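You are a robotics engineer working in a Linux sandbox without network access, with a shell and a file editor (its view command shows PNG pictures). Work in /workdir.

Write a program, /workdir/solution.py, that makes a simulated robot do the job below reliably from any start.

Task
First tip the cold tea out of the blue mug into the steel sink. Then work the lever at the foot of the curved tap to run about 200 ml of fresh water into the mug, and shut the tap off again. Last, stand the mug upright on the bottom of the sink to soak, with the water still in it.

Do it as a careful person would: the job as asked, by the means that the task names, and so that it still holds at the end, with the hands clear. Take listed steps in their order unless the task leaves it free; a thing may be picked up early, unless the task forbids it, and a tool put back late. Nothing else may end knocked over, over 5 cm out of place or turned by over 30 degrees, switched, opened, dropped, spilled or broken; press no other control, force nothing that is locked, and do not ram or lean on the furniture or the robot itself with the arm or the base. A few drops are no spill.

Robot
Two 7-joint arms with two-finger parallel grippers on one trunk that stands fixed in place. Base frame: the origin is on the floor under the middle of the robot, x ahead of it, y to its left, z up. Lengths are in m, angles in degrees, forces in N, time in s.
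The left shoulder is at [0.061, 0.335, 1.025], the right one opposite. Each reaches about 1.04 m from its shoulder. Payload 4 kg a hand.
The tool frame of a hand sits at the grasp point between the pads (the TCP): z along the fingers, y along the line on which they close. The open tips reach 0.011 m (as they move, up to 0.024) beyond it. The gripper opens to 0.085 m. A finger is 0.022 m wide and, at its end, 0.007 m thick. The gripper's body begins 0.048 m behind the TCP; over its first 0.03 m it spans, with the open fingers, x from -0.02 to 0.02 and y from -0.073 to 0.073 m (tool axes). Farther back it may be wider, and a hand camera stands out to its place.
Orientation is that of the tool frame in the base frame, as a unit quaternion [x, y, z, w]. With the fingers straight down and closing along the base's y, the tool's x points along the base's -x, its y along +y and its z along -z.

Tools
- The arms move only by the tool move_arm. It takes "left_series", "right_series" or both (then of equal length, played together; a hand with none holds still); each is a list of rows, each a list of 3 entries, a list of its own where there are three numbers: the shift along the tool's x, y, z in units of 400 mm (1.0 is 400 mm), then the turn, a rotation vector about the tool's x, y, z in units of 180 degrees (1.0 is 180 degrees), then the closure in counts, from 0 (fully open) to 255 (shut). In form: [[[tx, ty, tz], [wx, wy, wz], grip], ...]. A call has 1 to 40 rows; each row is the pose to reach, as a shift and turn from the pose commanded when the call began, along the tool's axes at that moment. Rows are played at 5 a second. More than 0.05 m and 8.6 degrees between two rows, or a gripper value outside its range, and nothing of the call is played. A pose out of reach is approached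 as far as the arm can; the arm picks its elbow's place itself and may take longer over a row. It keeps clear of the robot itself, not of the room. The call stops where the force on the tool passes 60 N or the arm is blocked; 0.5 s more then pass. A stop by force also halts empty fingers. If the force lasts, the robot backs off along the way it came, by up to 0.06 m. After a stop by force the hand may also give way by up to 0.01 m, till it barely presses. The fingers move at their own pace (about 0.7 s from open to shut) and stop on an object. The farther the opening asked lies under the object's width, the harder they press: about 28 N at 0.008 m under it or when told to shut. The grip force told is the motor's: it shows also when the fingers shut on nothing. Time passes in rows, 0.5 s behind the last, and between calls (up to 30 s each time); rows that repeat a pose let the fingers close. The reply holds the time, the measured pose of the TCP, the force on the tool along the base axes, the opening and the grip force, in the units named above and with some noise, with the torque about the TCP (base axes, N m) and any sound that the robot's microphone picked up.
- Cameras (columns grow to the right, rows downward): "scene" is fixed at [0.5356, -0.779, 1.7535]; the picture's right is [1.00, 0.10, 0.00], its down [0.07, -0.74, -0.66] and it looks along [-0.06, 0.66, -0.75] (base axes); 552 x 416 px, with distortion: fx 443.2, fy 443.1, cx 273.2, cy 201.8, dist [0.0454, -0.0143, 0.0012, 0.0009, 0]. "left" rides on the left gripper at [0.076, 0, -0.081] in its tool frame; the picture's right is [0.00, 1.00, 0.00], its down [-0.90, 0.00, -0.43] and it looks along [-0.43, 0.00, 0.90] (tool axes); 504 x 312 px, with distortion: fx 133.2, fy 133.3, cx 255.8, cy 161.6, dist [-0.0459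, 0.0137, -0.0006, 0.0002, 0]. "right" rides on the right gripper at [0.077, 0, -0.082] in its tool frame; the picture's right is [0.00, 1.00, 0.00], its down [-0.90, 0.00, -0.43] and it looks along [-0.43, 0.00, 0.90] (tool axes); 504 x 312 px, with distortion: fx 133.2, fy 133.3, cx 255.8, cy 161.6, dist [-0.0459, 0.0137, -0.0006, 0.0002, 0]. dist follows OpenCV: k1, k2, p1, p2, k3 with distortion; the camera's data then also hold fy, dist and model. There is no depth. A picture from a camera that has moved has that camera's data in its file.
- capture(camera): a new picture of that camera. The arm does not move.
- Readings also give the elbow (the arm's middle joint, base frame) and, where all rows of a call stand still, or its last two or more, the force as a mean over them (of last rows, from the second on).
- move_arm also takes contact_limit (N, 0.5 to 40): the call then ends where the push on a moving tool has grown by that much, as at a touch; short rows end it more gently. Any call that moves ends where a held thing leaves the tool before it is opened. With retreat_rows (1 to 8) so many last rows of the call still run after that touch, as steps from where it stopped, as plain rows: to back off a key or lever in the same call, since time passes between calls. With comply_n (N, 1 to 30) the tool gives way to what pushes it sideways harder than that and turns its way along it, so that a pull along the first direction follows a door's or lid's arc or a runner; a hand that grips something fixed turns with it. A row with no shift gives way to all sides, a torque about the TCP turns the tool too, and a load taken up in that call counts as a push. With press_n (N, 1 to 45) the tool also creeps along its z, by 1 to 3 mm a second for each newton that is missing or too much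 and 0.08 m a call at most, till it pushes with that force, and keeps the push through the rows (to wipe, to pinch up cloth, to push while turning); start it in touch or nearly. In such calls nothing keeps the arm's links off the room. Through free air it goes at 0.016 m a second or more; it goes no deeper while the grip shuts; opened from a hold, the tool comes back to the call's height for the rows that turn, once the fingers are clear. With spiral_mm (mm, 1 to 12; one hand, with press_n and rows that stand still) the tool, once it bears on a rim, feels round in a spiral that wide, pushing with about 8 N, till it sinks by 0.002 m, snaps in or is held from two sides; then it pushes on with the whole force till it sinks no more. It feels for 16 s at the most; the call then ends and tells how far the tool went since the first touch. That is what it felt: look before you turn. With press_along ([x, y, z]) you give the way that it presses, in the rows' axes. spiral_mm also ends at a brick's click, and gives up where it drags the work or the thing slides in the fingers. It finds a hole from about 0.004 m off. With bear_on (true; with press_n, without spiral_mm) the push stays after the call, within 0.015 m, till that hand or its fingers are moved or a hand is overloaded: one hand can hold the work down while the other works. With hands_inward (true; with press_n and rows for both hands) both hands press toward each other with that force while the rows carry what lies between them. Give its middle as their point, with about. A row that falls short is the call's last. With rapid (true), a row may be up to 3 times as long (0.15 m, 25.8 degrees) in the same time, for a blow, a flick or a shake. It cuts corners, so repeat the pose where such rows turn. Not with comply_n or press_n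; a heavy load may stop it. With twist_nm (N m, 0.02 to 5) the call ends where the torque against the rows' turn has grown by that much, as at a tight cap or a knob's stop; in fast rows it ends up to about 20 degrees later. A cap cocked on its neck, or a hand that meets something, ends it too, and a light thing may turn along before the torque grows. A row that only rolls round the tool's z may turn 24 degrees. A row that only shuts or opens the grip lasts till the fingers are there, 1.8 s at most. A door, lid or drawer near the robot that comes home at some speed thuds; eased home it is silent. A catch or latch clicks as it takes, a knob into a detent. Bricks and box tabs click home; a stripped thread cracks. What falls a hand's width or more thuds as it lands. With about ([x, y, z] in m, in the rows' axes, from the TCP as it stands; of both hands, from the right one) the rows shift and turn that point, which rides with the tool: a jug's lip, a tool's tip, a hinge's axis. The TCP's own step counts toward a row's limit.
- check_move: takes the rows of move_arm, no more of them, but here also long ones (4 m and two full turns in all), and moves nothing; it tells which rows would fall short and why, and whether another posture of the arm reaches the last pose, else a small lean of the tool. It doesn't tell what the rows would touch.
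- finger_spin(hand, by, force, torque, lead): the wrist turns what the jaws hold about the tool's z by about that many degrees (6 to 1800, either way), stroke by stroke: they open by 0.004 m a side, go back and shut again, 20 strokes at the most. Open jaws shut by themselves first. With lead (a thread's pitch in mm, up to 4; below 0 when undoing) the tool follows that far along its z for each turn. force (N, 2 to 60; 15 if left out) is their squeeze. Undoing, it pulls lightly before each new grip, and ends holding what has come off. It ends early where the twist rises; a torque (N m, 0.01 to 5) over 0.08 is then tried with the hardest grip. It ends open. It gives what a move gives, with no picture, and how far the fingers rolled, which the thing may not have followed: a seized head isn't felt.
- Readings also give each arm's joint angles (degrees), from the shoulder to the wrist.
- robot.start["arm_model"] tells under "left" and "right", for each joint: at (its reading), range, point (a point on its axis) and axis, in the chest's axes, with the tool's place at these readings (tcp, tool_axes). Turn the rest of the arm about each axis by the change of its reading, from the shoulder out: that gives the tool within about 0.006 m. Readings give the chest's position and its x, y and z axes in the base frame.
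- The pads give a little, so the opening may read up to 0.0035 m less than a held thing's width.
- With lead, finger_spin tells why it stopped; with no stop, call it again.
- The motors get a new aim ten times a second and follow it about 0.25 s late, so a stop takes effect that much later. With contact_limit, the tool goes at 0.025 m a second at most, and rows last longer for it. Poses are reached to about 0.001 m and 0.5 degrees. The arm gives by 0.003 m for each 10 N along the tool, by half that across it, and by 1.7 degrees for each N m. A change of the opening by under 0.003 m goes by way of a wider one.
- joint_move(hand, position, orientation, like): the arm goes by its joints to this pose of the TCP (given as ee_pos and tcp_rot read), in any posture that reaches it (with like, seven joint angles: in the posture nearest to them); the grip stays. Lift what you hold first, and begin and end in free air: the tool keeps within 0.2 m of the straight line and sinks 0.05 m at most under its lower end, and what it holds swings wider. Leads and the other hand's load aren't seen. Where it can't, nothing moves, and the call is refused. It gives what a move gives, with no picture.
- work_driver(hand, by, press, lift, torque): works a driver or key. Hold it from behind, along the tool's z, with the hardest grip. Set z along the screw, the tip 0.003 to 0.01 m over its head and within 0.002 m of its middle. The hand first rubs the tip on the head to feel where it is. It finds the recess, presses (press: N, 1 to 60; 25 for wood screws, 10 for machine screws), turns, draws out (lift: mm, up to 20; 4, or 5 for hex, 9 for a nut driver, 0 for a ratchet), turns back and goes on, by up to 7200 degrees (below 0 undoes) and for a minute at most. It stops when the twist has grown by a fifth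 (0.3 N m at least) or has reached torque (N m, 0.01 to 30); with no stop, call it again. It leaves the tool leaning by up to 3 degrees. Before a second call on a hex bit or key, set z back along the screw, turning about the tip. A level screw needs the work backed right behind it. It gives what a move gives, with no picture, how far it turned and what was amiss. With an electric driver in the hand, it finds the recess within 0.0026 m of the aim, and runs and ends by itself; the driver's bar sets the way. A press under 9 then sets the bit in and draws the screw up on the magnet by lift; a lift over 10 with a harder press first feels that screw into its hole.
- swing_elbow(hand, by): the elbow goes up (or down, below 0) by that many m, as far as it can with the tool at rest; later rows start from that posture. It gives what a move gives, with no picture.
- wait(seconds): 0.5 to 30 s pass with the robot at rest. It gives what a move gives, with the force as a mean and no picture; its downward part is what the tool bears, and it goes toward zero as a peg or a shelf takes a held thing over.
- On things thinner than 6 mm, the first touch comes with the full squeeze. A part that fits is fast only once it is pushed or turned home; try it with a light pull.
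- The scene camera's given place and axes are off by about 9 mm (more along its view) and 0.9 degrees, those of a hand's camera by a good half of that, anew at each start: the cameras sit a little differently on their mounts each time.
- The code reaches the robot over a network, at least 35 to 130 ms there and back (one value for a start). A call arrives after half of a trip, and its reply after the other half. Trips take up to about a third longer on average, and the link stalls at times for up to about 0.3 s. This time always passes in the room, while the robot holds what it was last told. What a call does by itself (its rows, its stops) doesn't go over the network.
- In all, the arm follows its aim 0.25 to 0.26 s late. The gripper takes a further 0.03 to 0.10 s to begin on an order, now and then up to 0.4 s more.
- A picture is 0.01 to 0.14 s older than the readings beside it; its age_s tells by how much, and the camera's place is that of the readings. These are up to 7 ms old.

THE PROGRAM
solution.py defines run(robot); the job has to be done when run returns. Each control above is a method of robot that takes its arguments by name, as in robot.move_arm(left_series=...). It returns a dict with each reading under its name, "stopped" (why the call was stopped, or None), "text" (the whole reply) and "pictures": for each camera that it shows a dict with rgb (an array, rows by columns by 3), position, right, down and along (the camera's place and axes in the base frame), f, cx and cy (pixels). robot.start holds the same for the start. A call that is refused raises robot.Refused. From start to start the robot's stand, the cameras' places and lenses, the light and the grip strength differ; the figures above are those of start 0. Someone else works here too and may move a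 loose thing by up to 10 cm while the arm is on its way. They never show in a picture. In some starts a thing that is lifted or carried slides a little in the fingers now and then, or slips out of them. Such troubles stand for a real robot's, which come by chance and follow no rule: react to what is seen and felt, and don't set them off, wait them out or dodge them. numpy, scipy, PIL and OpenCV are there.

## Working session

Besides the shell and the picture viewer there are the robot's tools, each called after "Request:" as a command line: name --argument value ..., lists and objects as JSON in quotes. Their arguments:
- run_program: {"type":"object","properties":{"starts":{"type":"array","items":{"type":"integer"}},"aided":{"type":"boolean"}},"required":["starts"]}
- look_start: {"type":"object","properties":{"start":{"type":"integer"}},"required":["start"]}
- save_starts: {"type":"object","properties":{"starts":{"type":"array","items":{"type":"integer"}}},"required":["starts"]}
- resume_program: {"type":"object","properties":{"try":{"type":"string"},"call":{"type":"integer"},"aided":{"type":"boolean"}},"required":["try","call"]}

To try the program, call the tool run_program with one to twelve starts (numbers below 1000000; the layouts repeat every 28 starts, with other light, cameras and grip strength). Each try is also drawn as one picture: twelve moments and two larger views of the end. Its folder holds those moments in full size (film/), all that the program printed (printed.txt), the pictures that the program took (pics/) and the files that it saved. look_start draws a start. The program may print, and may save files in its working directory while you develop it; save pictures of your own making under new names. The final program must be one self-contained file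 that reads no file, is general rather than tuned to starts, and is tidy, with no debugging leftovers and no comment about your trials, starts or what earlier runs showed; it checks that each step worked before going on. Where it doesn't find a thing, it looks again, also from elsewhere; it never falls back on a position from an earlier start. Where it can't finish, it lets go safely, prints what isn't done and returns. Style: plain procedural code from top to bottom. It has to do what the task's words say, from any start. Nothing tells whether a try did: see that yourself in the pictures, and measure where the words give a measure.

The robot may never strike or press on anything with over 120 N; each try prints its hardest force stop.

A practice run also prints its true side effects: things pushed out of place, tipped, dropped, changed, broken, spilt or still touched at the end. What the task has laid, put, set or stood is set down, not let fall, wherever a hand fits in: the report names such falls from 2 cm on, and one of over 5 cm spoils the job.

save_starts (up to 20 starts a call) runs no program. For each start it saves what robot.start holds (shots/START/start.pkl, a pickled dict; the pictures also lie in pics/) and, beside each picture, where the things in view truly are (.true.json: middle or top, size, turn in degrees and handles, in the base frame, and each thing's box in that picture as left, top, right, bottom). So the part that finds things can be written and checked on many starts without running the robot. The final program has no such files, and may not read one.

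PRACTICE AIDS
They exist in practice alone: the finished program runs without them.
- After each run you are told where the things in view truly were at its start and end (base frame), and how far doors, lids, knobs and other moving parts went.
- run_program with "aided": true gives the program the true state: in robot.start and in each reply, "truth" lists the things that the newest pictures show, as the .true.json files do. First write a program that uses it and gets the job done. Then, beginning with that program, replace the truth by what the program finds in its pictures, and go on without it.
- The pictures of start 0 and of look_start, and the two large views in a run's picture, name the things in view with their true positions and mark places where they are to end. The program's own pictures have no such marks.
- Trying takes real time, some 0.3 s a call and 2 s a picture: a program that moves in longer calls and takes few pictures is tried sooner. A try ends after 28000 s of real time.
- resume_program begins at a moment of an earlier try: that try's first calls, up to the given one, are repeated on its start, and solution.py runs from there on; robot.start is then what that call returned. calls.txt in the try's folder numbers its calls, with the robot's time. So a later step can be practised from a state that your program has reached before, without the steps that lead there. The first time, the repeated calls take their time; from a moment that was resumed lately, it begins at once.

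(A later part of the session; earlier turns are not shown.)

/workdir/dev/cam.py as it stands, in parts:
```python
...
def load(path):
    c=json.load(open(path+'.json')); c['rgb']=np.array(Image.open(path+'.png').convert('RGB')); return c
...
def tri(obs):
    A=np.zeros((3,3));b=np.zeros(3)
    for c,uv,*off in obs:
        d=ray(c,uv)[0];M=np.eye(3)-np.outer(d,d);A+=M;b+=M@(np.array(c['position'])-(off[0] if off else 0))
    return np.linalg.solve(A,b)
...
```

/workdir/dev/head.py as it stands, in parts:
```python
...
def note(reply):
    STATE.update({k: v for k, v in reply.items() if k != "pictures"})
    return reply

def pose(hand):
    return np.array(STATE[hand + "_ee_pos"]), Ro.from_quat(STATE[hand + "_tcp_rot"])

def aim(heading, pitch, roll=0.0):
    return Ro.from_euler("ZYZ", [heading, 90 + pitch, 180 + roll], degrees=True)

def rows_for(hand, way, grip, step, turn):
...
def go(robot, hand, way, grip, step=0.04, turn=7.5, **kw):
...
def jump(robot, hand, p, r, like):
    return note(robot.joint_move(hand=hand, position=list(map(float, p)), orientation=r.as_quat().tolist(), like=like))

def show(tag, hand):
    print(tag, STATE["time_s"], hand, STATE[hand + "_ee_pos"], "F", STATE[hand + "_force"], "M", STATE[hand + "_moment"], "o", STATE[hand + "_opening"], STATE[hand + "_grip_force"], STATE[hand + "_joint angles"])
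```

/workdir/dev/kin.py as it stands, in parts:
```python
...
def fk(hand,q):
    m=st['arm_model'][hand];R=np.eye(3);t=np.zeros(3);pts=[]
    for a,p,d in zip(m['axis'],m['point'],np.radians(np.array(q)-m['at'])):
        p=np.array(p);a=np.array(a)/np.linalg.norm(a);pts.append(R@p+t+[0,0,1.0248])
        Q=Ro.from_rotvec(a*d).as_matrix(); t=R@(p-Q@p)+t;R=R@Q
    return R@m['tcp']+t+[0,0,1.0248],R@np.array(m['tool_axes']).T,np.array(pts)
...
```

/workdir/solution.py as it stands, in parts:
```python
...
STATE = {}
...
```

View /tmp/v.png

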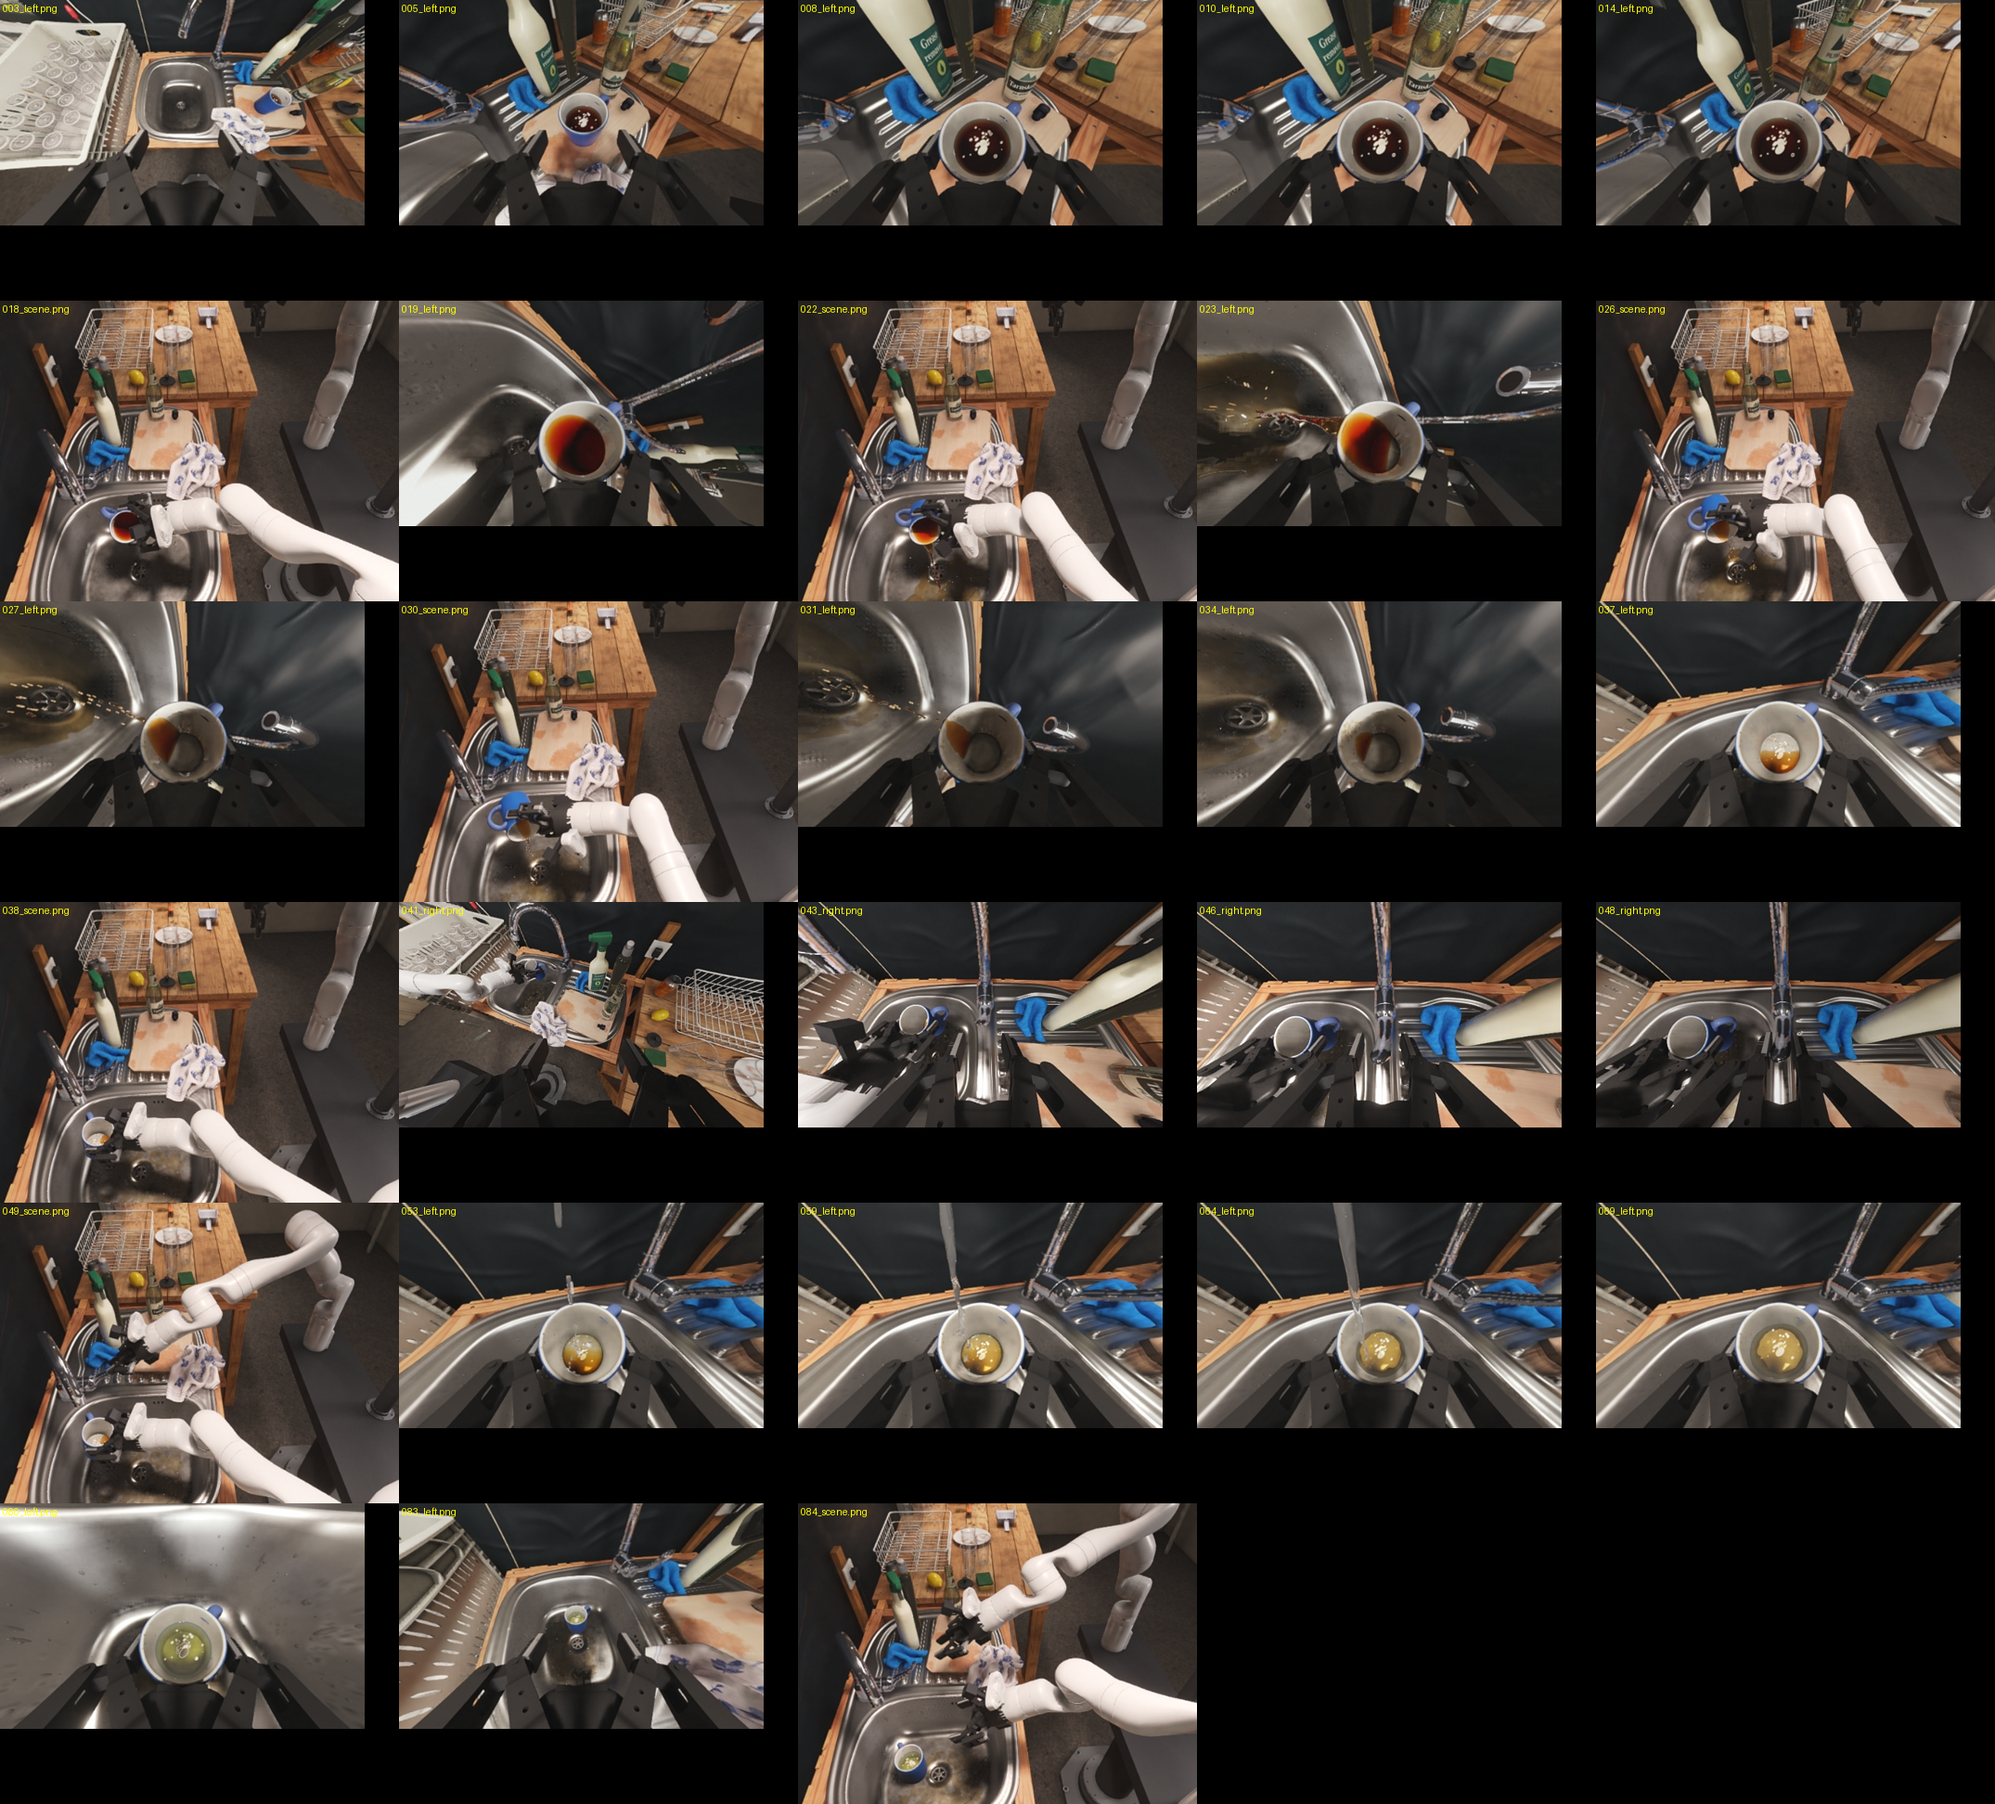

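```bash
cd /workdir; cat > /tmp/a.py <<'E'
import sys;sys.path.insert(0,'/workdir/dev')
from cam import *
import kin
for q in ([-28.0, 80.6, -91.0, 106.2, 147.3, 65.7, -174.7],[-26.6, 70.7, -79.3, 104.5, 141.8, 56.0, -165.8]): print(kin.fk('left',q)[2][[3,5]].round(3))
a=load('shots/0/pics/000_scene');b=load('runs/004_start0/pics/004_left');c=load('runs/004_start0/pics/046_left');d=load('runs/004_start0/pics/050_right')
print(tri([(a,(493,77)),(b,(192,44)),(c,(221,49)),(d,(150,22))]),tri([(a,(284,70)),(b,(145,221))]))
W=Image.new('RGB',(660*3,600*2))
for i,(f,u,v) in enumerate([('037_left',390,90),('043_right',250,150),('046_right',250,170),('048_right',250,170),('049_scene',120,200),('023_left',400,120)]):
    c=load('runs/005_start2/pics/'+f);W.paste(Image.fromarray((255*(c['rgb']/255)**.7).astype('uint8')).crop((u-110,v-100,u+110,v+100)).resize((660,600),Image.BICUBIC),(i%3*660,i//3*600))
W.save('/tmp/v.png')
E
python3 /tmp/a.py
```

```text
[[0.42  0.535 1.1  ]
 [0.484 0.227 1.097]]
[[0.409 0.516 1.17 ]
 [0.491 0.222 1.096]]
[1.04022346 0.37929934 1.02257721] [0.46762528 0.32967369 1.06300381]
```

View /tmp/v.png

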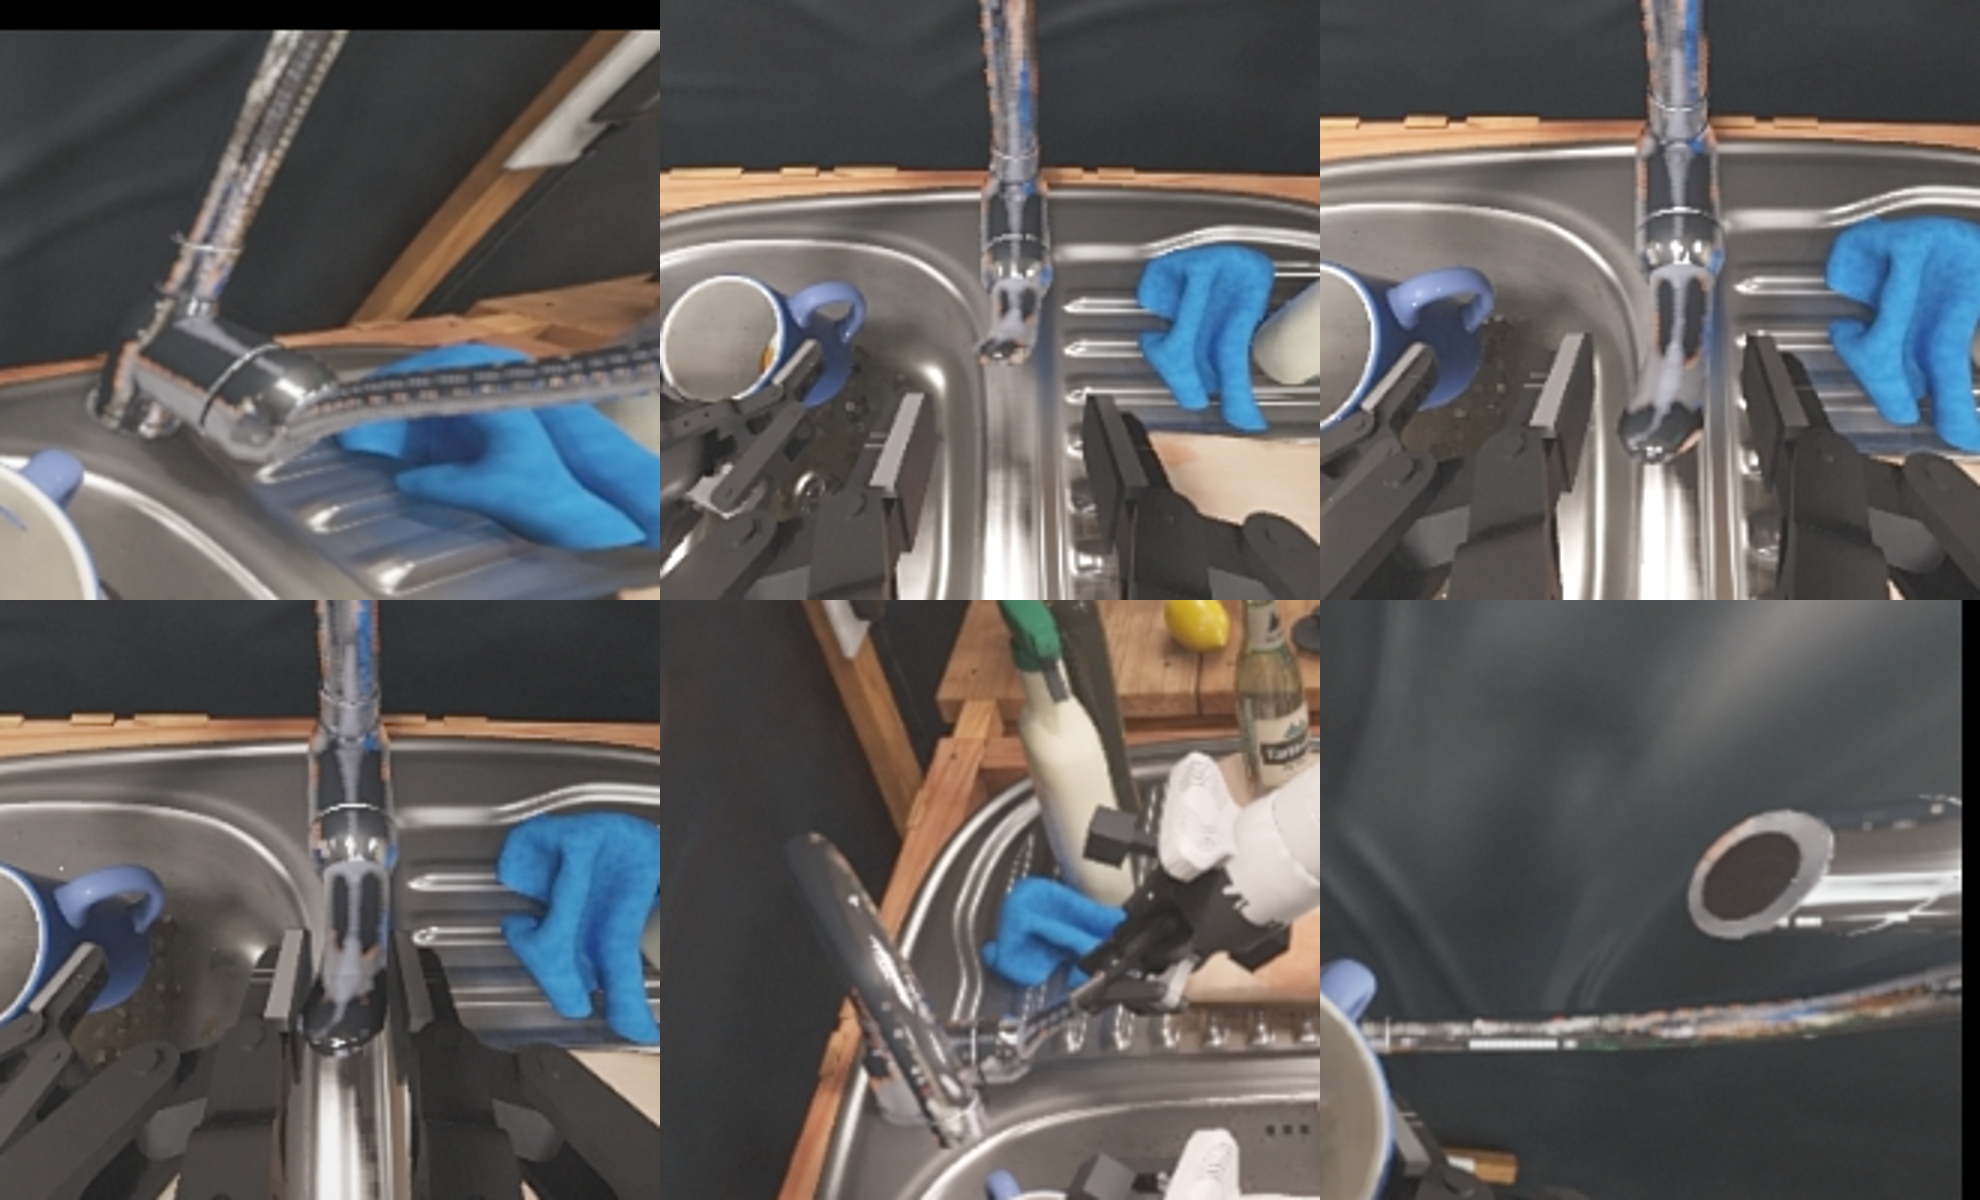

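```bash
cd /workdir; cat dev/head.py > solution.py; cat >> solution.py <<'E'

def run(robot):
    note(robot.start)
    o = np.array([t for t in robot.start["truth"] if t["name"] == "sink bowl"][0]["top"]) - [.755, .12, .731]
    V = lambda *a: np.array(a) + o
    log = []
    def seq(hand, way, step=.02, turn=4, n=3):
        rows = rows_for(hand, way, 0, step, turn)
        for i in range(0, len(rows), n):
            r = go(robot, hand, rows[i:i + n], 0, step=.049, turn=8.5)
            log.append((hand, [(p, q.as_quat()) for p, q in rows[i:i + n]], r[hand + "_joint angles"], r[hand + "_elbow"], r["time_s"]))
        print(r["time_s"], r[hand + "_ee_pos"], r[hand + "_joint angles"], r[hand + "_elbow"], r["stopped"])
    r = jump(robot, "left", [.5, .15, 1.18], aim(0, 45), [10, -10, 0, 110, 0, 30, 0]); show("j", "left")
    r = jump(robot, "left", V(.62, -.12, 1.12), aim(-70, 36), [30, 35, 0, 80, 90, -35, -90]); show("j", "left")
    log.append(("left", [], r["left_joint angles"], r["left_elbow"], r["time_s"]))
    seq("left", [(V(.64, -.17, 1.04), aim(-70, 36))])
    seq("left", [(V(.68, .0, 1.03), aim(-65, 36))])
    seq("left", [(V(.72, .06, .96), aim(-50, 28))])
    seq("left", [(V(.76, .10, .96), aim(-5, 26))])
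    seq("left", [(V(.76, .10, .96), aim(-5, 24, -75))])
    seq("left", [(V(.76, .10, .96), aim(-5, 22, -150))])
    seq("left", [(V(.76, .10, .96), aim(-5, 24, -75))])
    seq("left", [(V(.76, .10, .94), aim(-5, 22, 0))])
    seq("left", [(V(.84, .11, .93), aim(-15, 22, 0))])
    seq("left", [(V(.825, .11, .90), aim(-15, 36, 0))])
    seq("left", [(V(.825, .11, .81), aim(-15, 36, 0))])
    seq("left", [(V(.70, .12, 1.0), aim(-15, 36, 0))])
    print(robot.swing_elbow(hand="left", by=0.1)["text"])
    pickle.dump(log, open("joints.pkl", "wb"))
E
```

```text
(no output)
```

Request:
run_program --starts '[2]' --aided true

```text
start 2: the program ran to its end; ended at 76 s after 52 calls; force stops 0; side effects: none; picture: runs/006_start2/film.png
truly, at the start (base frame, m): mug middle [0.67, -0.218, 0.946], turned -90.0 degrees; sink bowl top [0.755, 0.17, 0.731], turned -90.0 degrees; sponge middle [0.585, -0.6, 0.896]; used plastic cup middle [0.585, -0.785, 0.944], turned -90.0 degrees; used plastic cup middle [0.65, -0.705, 0.944], turned -90.0 degrees; sink plug middle [0.67, -0.6, 0.898], turned -90.0 degrees; bottle stopper middle [0.638, -0.335, 0.911], turned -92.0 degrees
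truly, at the end (base frame, m): mug middle [0.67, -0.218, 0.946], turned -90.0 degrees; sink bowl top [0.755, 0.17, 0.731], turned -90.0 degrees; tap lever middle [0.867, -0.02, 0.95], turned to 0.0 degrees (shut 0.0, open 28.0); tap spout middle [0.916, 0.048, 1.117], turned to 0.0 degrees (shut 0.0, open 85.0); printed tea towel middle [0.562, -0.088, 0.901]; sponge middle [0.585, -0.6, 0.896]; plastic cup middle [0.532, 0.474, 0.901], turned -89.0 degrees; microfibre cloth middle [0.876, -0.161, 0.905]; used plastic cup middle [0.585, -0.785, 0.944], turned -90.0 degrees; tall plastic cup middle [0.596, 0.542, 0.911], turned 83.0 degrees; used plastic cup middle [0.65, -0.705, 0.944], turned -90.0 degrees; chopping board middle [0.681, -0.233, 0.891], turned -95.0 degrees; spray trigger middle [0.845, -0.206, 1.127], turned to -0.0 degrees (shut 0.0, open 22.0); sink plug middle [0.67, -0.6, 0.898], turned -90.0 degrees; tall plastic cup middle [0.666, 0.591, 0.911], turned -58.0 degrees; spray bottle middle [0.86, -0.234, 1.024], turned -62.0 degrees
truly, parts that move: tap spout turns from 0 (shut) to 85 (open) degrees: 0 at the start, 0 to 0 on the way, 0 at the end; spray trigger turns from 0 (shut) to 22 (open) degrees: -0 at the start, -0 to -0 on the way, -0 at the end; tap lever turns from 0 (shut) to 28 (open) degrees: 0 at the start, 0 to 0 on the way, 0 at the end
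j 10.8 left [0.5002, 0.1501, 1.1793] F [-0.3, -0.9, -0.2] M [0.0, -0.02, -0.01] o 0.0851 0.0 [-10.0, -3.3, -45.2, 100.7, 30.9, 47.6, -50.1]
j 16.6 left [0.6199, -0.0694, 1.1201] F [-0.9, -0.4, 0.0] M [0.03, -0.03, 0.01] o 0.0851 0.0 [26.2, 28.5, 11.7, 79.1, 116.5, -52.5, -95.3]
18.9 [0.6402, -0.1192, 1.0407] [28.5, 37.4, 9.0, 78.3, 111.0, -44.8, -89.3] [0.2907, 0.2133, 1.3592] None
22.6 [0.6805, 0.0502, 1.0298] [12.2, 35.6, 10.7, 84.2, 108.3, -54.3, -77.6] [0.3017, 0.2852, 1.3666] None
25.1 [0.7194, 0.1096, 0.9605] [4.8, 41.0, 5.5, 97.7, 78.1, -45.4, -48.5] [0.3347, 0.3135, 1.3425] None
30.3 [0.7591, 0.1498, 0.9598] [40.9, 42.3, 31.6, 106.0, -1.4, -25.8, -22.3] [0.2809, 0.1478, 1.3361] None
38.5 [0.7599, 0.1504, 0.9594] [24.8, 39.9, 6.8, 106.0, -22.1, -31.6, -65.8] [0.3099, 0.2209, 1.3468] None
46.6 [0.7597, 0.1503, 0.9602] [6.1, 43.4, -21.6, 106.5, -31.5, -44.1, -118.0] [0.3471, 0.305, 1.3317] None
54.8 [0.7594, 0.1499, 0.9598] [23.9, 40.0, 5.6, 106.4, -21.7, -32.8, -65.9] [0.31, 0.2248, 1.3464] None
63.2 [0.7598, 0.1499, 0.9412] [41.4, 46.5, 31.8, 108.3, -5.4, -34.9, -21.3] [0.2943, 0.1318, 1.3137] None
65.5 [0.8399, 0.1599, 0.9301] [22.1, 50.7, 19.1, 93.3, 19.2, -33.7, -28.0] [0.3666, 0.2136, 1.2902] None
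67.7 [0.8243, 0.1593, 0.9007] [14.9, 47.9, 6.1, 87.4, 33.9, -11.0, -34.5] [0.3613, 0.2542, 1.3054] None
69.9 [0.8248, 0.1597, 0.8105] [20.4, 58.1, 15.5, 88.4, 26.6, -23.0, -33.6] [0.3974, 0.2127, 1.248] None
74.9 [0.7002, 0.1711, 1.0005] [21.3, 26.1, 11.0, 108.8, 32.0, -10.4, -34.1] [0.2376, 0.2657, 1.4011] None
time_s: 75.8
left_ee_pos: [0.6999, 0.1697, 1.0008]
left_tcp_rot: [0.883, -0.111, 0.452, 0.061]
left_force: [0.7, 0.7, 0.6]
left_moment: [0.01, -0.02, -0.03]
left_opening: 0.0851
left_grip_force: 0.1
left_joint angles: [21.4, 26.1, 10.9, 108.8, 32.0, -10.4, -34.1]
left_elbow: [0.2355, 0.2682, 1.4035]
left hand out of reach, approached as far as the arm can: row 1
right_ee_pos: [0.3192, -0.5634, 1.1313]
right_tcp_rot: [0.0, 1.0, 0.0, 0.0]
right_force: [0.7, -0.3, -0.9]
right_moment: [-0.02, -0.03, 0.01]
right_opening: 0.0851
right_grip_force: 0.1
right_joint angles: [-36.8, 4.6, 6.0, 86.1, -0.5, 89.4, -137.2]
right_elbow: [0.0836, -0.3552, 1.4434]
chest position: [0.0001, -0.0001, 1.0247]
chest axes: [[1.0, 0.0, 0.0], [0.0, 1.0, 0.0], [0.0, 0.0, 1.0]]
```

```bash
cd /workdir; cat dev/head.py > solution.py; cat >> solution.py <<'E'

SHOTS = []
def snap(robot, cam, tag):
    p, r = pose(cam)
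    go(robot, cam, [(p, r)], GRIP[cam])
    r = note(robot.capture(camera=cam))
    SHOTS.append(dict(r["pictures"][cam], hand=cam, tag=tag, tcp=r[cam + "_ee_pos"], quat=r[cam + "_tcp_rot"], opening=r[cam + "_opening"]))
    print(tag, r["time_s"], r[cam + "_joint angles"], r[cam + "_elbow"], [(t["centre"], t["yaw"]) for t in r["truth"] if t["name"] == "mug"])

GRIP = {"left": 0, "right": 0}
def run(robot):
    note(robot.start)
    o = np.array([t for t in robot.start["truth"] if t["name"] == "sink bowl"][0]["top"]) - [.755, .12, .731]
    V = lambda *a: np.array(a) + o
    for cam in ("left", "right"):
        r = robot.start
        SHOTS.append(dict(r["pictures"][cam], hand=cam, tag="start", tcp=r[cam + "_ee_pos"], quat=r[cam + "_tcp_rot"], opening=r[cam + "_opening"]))
    jump(robot, "right", [.45, -.42, 1.24], aim(25, 45), [0, -10, 0, 110, 0, 40, 0]); snap(robot, "right", "R1")
    jump(robot, "left", [.47, .08, 1.22], aim(0, 45), [20, -10, 0, 110, 20, 40, -40]); snap(robot, "left", "L1")
    jump(robot, "left", V(.60, .0, 1.17), aim(-62, 40), [15, 25, 5, 85, 120, -55, -95]); snap(robot, "left", "L2")
    go(robot, "left", [(V(.71, .06, 1.03), aim(-50, 25))], 0); snap(robot, "left", "L3")
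    go(robot, "left", [(V(.72, .12, .99), aim(-20, 20))], 0); snap(robot, "left", "L4")
    go(robot, "left", [(V(.68, .06, 1.03), aim(-50, 25)), (V(.63, -.12, 1.08), aim(-65, 40))], 0); snap(robot, "left", "L5")
    G = aim(-65, 36); z = G.apply([0, 0, 1]); g = V(.67, -.249, .972)
    go(robot, "left", [(g - .085 * z, G)], 0); snap(robot, "left", "L6")
    go(robot, "left", [(V(.63, -.12, 1.08), aim(-65, 40)), (V(.68, .06, 1.03), aim(-50, 25)), (V(.74, .12, .96), aim(-20, 22))], 0); snap(robot, "left", "L7")
    go(robot, "right", [(V(.66, -.16, 1.17), aim(25, 45))], 0); snap(robot, "right", "R2")
    go(robot, "right", [(V(.76, -.14, 1.09), aim(35, 45))], 0); snap(robot, "right", "R3")
    go(robot, "right", [(V(.72, -.10, 1.10), aim(15, 45)), (V(.745, -.061, 1.07), aim(-5, 45))], 0); snap(robot, "right", "R4")
    pickle.dump((o, SHOTS), open("shots.pkl", "wb"))
E
```

```text
(no output)
```

Request:
run_program --starts '[0,1,2,3,10,13,23,5]' --aided true

```text
start 0: the program crashed; ended at 11 s after 3 calls; force stops 0; side effects: none; picture: runs/007_start0/film.png
truly, at the start (base frame, m): mug middle [0.67, -0.268, 0.946], turned -90.0 degrees; sink bowl top [0.755, 0.12, 0.731], turned -90.0 degrees; sponge middle [0.585, -0.65, 0.896]; plastic cup middle [0.532, 0.424, 0.901], turned -89.0 degrees; printed tea towel middle [0.562, -0.138, 0.901]; used plastic cup middle [0.585, -0.835, 0.944], turned -90.0 degrees
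truly, at the end (base frame, m): mug middle [0.67, -0.268, 0.946], turned -90.0 degrees; sink bowl top [0.755, 0.12, 0.731], turned -90.0 degrees; beer bottle middle [0.708, -0.393, 1.011], turned -65.0 degrees; bottle stopper middle [0.638, -0.385, 0.911], turned -92.0 degrees; soap bottle cap middle [0.853, -0.377, 1.143], turned -67.0 degrees; plastic cup middle [0.532, 0.424, 0.901], turned -89.0 degrees; printed tea towel middle [0.562, -0.138, 0.901]; sponge middle [0.585, -0.65, 0.896]; chopping board middle [0.681, -0.283, 0.891], turned -95.0 degrees; spray trigger middle [0.845, -0.257, 1.127], turned to -0.0 degrees (shut 0.0, open 22.0)
truly, parts that move: spray trigger turns from 0 (shut) to 22 (open) degrees: -0 at the start, -0 to -0 on the way, -0 at the end
Traceback (most recent call last):
  File "solution.py", line 62, in run
    jump(robot, "right", [.45, -.42, 1.24], aim(25, 45), [0, -10, 0, 110, 0, 40, 0]); snap(robot, "right", "R1")
                                                                                      ~~~~^^^^^^^^^^^^^^^^^^^^^^
  File "solution.py", line 51, in snap
    SHOTS.append(dict(r["pictures"][cam], hand=cam, tag=tag, tcp=r[cam + "_ee_pos"], quat=r[cam + "_tcp_rot"], opening=r[cam + "_opening"]))
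                                                                 ~^^^^^^^^^^^^^^^^^
KeyError: 'right_ee_pos'

start 1: the program crashed; ended at 11 s after 3 calls; force stops 0; side effects: none; picture: runs/007_start1/film.png
truly, at the start (base frame, m): mug middle [0.72, -0.218, 0.946], turned -90.0 degrees; sink bowl top [0.805, 0.17, 0.731], turned -90.0 degrees; sponge middle [0.635, -0.6, 0.896]; used plastic cup middle [0.635, -0.785, 0.944], turned -90.0 degrees
truly, at the end (base frame, m): mug middle [0.72, -0.218, 0.946], turned -90.0 degrees; sink bowl top [0.805, 0.17, 0.731], turned -90.0 degrees; beer bottle middle [0.758, -0.343, 1.011], turned -65.0 degrees; bottle stopper middle [0.688, -0.335, 0.911], turned -92.0 degrees; sponge middle [0.635, -0.6, 0.896]
Traceback (most recent call last):
  File "solution.py", line 62, in run
    jump(robot, "right", [.45, -.42, 1.24], aim(25, 45), [0, -10, 0, 110, 0, 40, 0]); snap(robot, "right", "R1")
                                                                                      ~~~~^^^^^^^^^^^^^^^^^^^^^^
  File "solution.py", line 51, in snap
    SHOTS.append(dict(r["pictures"][cam], hand=cam, tag=tag, tcp=r[cam + "_ee_pos"], quat=r[cam + "_tcp_rot"], opening=r[cam + "_opening"]))
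                                                                 ~^^^^^^^^^^^^^^^^^
KeyError: 'right_ee_pos'

start 2: the program crashed; ended at 11 s after 3 calls; force stops 0; side effects: none; picture: runs/007_start2/film.png
truly, at the start (base frame, m): mug middle [0.67, -0.218, 0.946], turned -90.0 degrees; sink bowl top [0.755, 0.17, 0.731], turned -90.0 degrees; sponge middle [0.585, -0.6, 0.896]; used plastic cup middle [0.585, -0.785, 0.944], turned -90.0 degrees; used plastic cup middle [0.65, -0.705, 0.944], turned -90.0 degrees; sink plug middle [0.67, -0.6, 0.898], turned -90.0 degrees; bottle stopper middle [0.638, -0.335, 0.911], turned -92.0 degrees
truly, at the end (base frame, m): mug middle [0.67, -0.218, 0.946], turned -90.0 degrees; sink bowl top [0.755, 0.17, 0.731], turned -90.0 degrees; beer bottle middle [0.708, -0.343, 1.011], turned -65.0 degrees; bottle stopper middle [0.638, -0.335, 0.911], turned -92.0 degrees; sponge middle [0.585, -0.6, 0.896]; soap bottle cap middle [0.853, -0.327, 1.143], turned -67.0 degrees
Traceback (most recent call last):
  File "solution.py", line 62, in run
    jump(robot, "right", [.45, -.42, 1.24], aim(25, 45), [0, -10, 0, 110, 0, 40, 0]); snap(robot, "right", "R1")
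                                                                                      ~~~~^^^^^^^^^^^^^^^^^^^^^^
  File "solution.py", line 51, in snap
    SHOTS.append(dict(r["pictures"][cam], hand=cam, tag=tag, tcp=r[cam + "_ee_pos"], quat=r[cam + "_tcp_rot"], opening=r[cam + "_opening"]))
                                                                 ~^^^^^^^^^^^^^^^^^
KeyError: 'right_ee_pos'

start 3: the program crashed; ended at 11 s after 3 calls; force stops 0; side effects: none; picture: runs/007_start3/film.png
truly, at the start (base frame, m): mug middle [0.67, -0.268, 0.946], turned -90.0 degrees; sink bowl top [0.755, 0.12, 0.731], turned -90.0 degrees; plastic cup middle [0.532, 0.424, 0.901], turned -89.0 degrees; printed tea towel middle [0.562, -0.138, 0.901]; sponge middle [0.585, -0.65, 0.896]; tall plastic cup middle [0.597, 0.491, 0.911], turned 83.0 degrees; tall plastic cup middle [0.52, 0.522, 0.911], turned 36.0 degrees
truly, at the end (base frame, m): mug middle [0.67, -0.268, 0.946], turned -90.0 degrees; sink bowl top [0.755, 0.12, 0.731], turned -90.0 degrees; beer bottle middle [0.708, -0.393, 1.011], turned -65.0 degrees; plastic cup middle [0.532, 0.424, 0.901], turned -89.0 degrees; bottle stopper middle [0.638, -0.385, 0.911], turned -92.0 degrees; printed tea towel middle [0.562, -0.138, 0.901]; soap bottle cap middle [0.853, -0.377, 1.143], turned -67.0 degrees; sponge middle [0.585, -0.65, 0.896]; tall plastic cup middle [0.597, 0.491, 0.911], turned 83.0 degrees; chopping board middle [0.681, -0.283, 0.891], turned -95.0 degrees; spray trigger middle [0.845, -0.257, 1.127], turned to -0.0 degrees (shut 0.0, open 22.0); tall plastic cup middle [0.52, 0.522, 0.911], turned 36.0 degrees
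truly, parts that move: spray trigger turns from 0 (shut) to 22 (open) degrees: -0 at the start, -0 to -0 on the way, -0 at the end
Traceback (most recent call last):
  File "solution.py", line 62, in run
    jump(robot, "right", [.45, -.42, 1.24], aim(25, 45), [0, -10, 0, 110, 0, 40, 0]); snap(robot, "right", "R1")
                                                                                      ~~~~^^^^^^^^^^^^^^^^^^^^^^
  File "solution.py", line 51, in snap
    SHOTS.append(dict(r["pictures"][cam], hand=cam, tag=tag, tcp=r[cam + "_ee_pos"], quat=r[cam + "_tcp_rot"], opening=r[cam + "_opening"]))
                                                                 ~^^^^^^^^^^^^^^^^^
KeyError: 'right_ee_pos'

start 10: the program crashed; ended at 6 s after 3 calls; force stops 0; side effects: none; picture: runs/007_start10/film.png
truly, at the start (base frame, m): mug middle [0.72, -0.218, 0.946], turned -90.0 degrees; sink bowl top [0.805, 0.17, 0.731], turned -90.0 degrees; printed tea towel middle [0.612, -0.088, 0.901]; plastic cup middle [0.582, 0.474, 0.901], turned -89.0 degrees
truly, at the end (base frame, m): mug middle [0.72, -0.218, 0.946], turned -90.0 degrees; sink bowl top [0.805, 0.17, 0.731], turned -90.0 degrees; printed tea towel middle [0.612, -0.088, 0.901]; plastic cup middle [0.582, 0.474, 0.901], turned -89.0 degrees; beer bottle middle [0.758, -0.343, 1.011], turned -65.0 degrees; bottle stopper middle [0.688, -0.335, 0.911], turned -92.0 degrees; sponge middle [0.635, -0.6, 0.896]
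Traceback (most recent call last):
  File "solution.py", line 62, in run
    jump(robot, "right", [.45, -.42, 1.24], aim(25, 45), [0, -10, 0, 110, 0, 40, 0]); snap(robot, "right", "R1")
                                                                                      ~~~~^^^^^^^^^^^^^^^^^^^^^^
  File "solution.py", line 51, in snap
    SHOTS.append(dict(r["pictures"][cam], hand=cam, tag=tag, tcp=r[cam + "_ee_pos"], quat=r[cam + "_tcp_rot"], opening=r[cam + "_opening"]))
                                                                 ~^^^^^^^^^^^^^^^^^
KeyError: 'right_ee_pos'

start 13: the program crashed; ended at 7 s after 3 calls; force stops 0; side effects: none; picture: runs/007_start13/film.png
truly, at the start (base frame, m): mug middle [0.72, -0.218, 0.946], turned -90.0 degrees; sink bowl top [0.805, 0.17, 0.731], turned -90.0 degrees; printed tea towel middle [0.612, -0.088, 0.901]; bottle stopper middle [0.688, -0.335, 0.911], turned -92.0 degrees; chopping board middle [0.731, -0.233, 0.891], turned -95.0 degrees; beer bottle middle [0.758, -0.343, 1.011], turned -65.0 degrees
truly, at the end (base frame, m): mug middle [0.72, -0.218, 0.946], turned -90.0 degrees; sink bowl top [0.805, 0.17, 0.731], turned -90.0 degrees; beer bottle middle [0.758, -0.343, 1.011], turned -65.0 degrees; bottle stopper middle [0.688, -0.335, 0.911], turned -92.0 degrees; sponge middle [0.635, -0.6, 0.896]
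Traceback (most recent call last):
  File "solution.py", line 62, in run
    jump(robot, "right", [.45, -.42, 1.24], aim(25, 45), [0, -10, 0, 110, 0, 40, 0]); snap(robot, "right", "R1")
                                                                                      ~~~~^^^^^^^^^^^^^^^^^^^^^^
  File "solution.py", line 51, in snap
    SHOTS.append(dict(r["pictures"][cam], hand=cam, tag=tag, tcp=r[cam + "_ee_pos"], quat=r[cam + "_tcp_rot"], opening=r[cam + "_opening"]))
                                                                 ~^^^^^^^^^^^^^^^^^
KeyError: 'right_ee_pos'

start 23: the program crashed; ended at 11 s after 3 calls; force stops 0; side effects: none; picture: runs/007_start23/film.png
truly, at the start (base frame, m): mug middle [0.67, -0.218, 0.946], turned -90.0 degrees; sink bowl top [0.755, 0.17, 0.731], turned -90.0 degrees; sponge middle [0.585, -0.6, 0.896]; used plastic cup middle [0.585, -0.785, 0.944], turned -90.0 degrees; plastic cup middle [0.532, 0.474, 0.901], turned -89.0 degrees; used plastic cup middle [0.65, -0.705, 0.944], turned -90.0 degrees; sink plug middle [0.67, -0.6, 0.898], turned -90.0 degrees; plastic cup middle [0.633, 0.474, 0.901], turned -42.0 degrees; printed tea towel middle [0.562, -0.088, 0.901]; bottle stopper middle [0.638, -0.335, 0.911], turned -92.0 degrees
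truly, at the end (base frame, m): mug middle [0.67, -0.218, 0.946], turned -90.0 degrees; sink bowl top [0.755, 0.17, 0.731], turned -90.0 degrees; beer bottle middle [0.708, -0.343, 1.011], turned -65.0 degrees; bottle stopper middle [0.638, -0.335, 0.911], turned -92.0 degrees; plastic cup middle [0.532, 0.474, 0.901], turned -89.0 degrees; sponge middle [0.585, -0.6, 0.896]; soap bottle cap middle [0.853, -0.327, 1.143], turned -67.0 degrees; plastic cup middle [0.633, 0.474, 0.901], turned -42.0 degrees; printed tea towel middle [0.562, -0.088, 0.901]
Traceback (most recent call last):
  File "solution.py", line 62, in run
    jump(robot, "right", [.45, -.42, 1.24], aim(25, 45), [0, -10, 0, 110, 0, 40, 0]); snap(robot, "right", "R1")
                                                                                      ~~~~^^^^^^^^^^^^^^^^^^^^^^
  File "solution.py", line 51, in snap
    SHOTS.append(dict(r["pictures"][cam], hand=cam, tag=tag, tcp=r[cam + "_ee_pos"], quat=r[cam + "_tcp_rot"], opening=r[cam + "_opening"]))
                                                                 ~^^^^^^^^^^^^^^^^^
KeyError: 'right_ee_pos'

start 5: the program crashed; ended at 11 s after 3 calls; force stops 0; side effects: none; picture: runs/007_start5/film.png
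truly, at the start (base frame, m): mug middle [0.67, -0.218, 0.946], turned -90.0 degrees; sink bowl top [0.755, 0.17, 0.731], turned -90.0 degrees; sponge middle [0.585, -0.6, 0.896]; used plastic cup middle [0.585, -0.785, 0.944], turned -90.0 degrees; used plastic cup middle [0.65, -0.705, 0.944], turned -90.0 degrees; sink plug middle [0.67, -0.6, 0.898], turned -90.0 degrees
truly, at the end (base frame, m): mug middle [0.67, -0.218, 0.946], turned -90.0 degrees; sink bowl top [0.755, 0.17, 0.731], turned -90.0 degrees; beer bottle middle [0.708, -0.343, 1.011], turned -65.0 degrees; bottle stopper middle [0.638, -0.335, 0.911], turned -92.0 degrees; sponge middle [0.585, -0.6, 0.896]; soap bottle cap middle [0.853, -0.327, 1.143], turned -67.0 degrees
Traceback (most recent call last):
  File "solution.py", line 62, in run
    jump(robot, "right", [.45, -.42, 1.24], aim(25, 45), [0, -10, 0, 110, 0, 40, 0]); snap(robot, "right", "R1")
                                                                                      ~~~~^^^^^^^^^^^^^^^^^^^^^^
  File "solution.py", line 51, in snap
    SHOTS.append(dict(r["pictures"][cam], hand=cam, tag=tag, tcp=r[cam + "_ee_pos"], quat=r[cam + "_tcp_rot"], opening=r[cam + "_opening"]))
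                                                                 ~^^^^^^^^^^^^^^^^^
KeyError: 'right_ee_pos'
```

```bash
cd /workdir; python3 - <<'E'
s=open('solution.py').read()
s=s.replace('r = note(robot.capture(camera=cam))\n','r = dict(STATE, **note(robot.capture(camera=cam)))\n')
s=s.replace('''    print(tag, r["time_s"], r[cam + "_joint angles"], r[cam + "_elbow"], [(t["centre"], t["yaw"]) for t in r["truth"] if t["name"] == "mug"])''','''    SHOTS[-1].update(joints=r[cam + "_joint angles"], elbow=r[cam + "_elbow"], truth=r["truth"])''')
open('solution.py','w').write(s)
E
```

```text
(no output)
```

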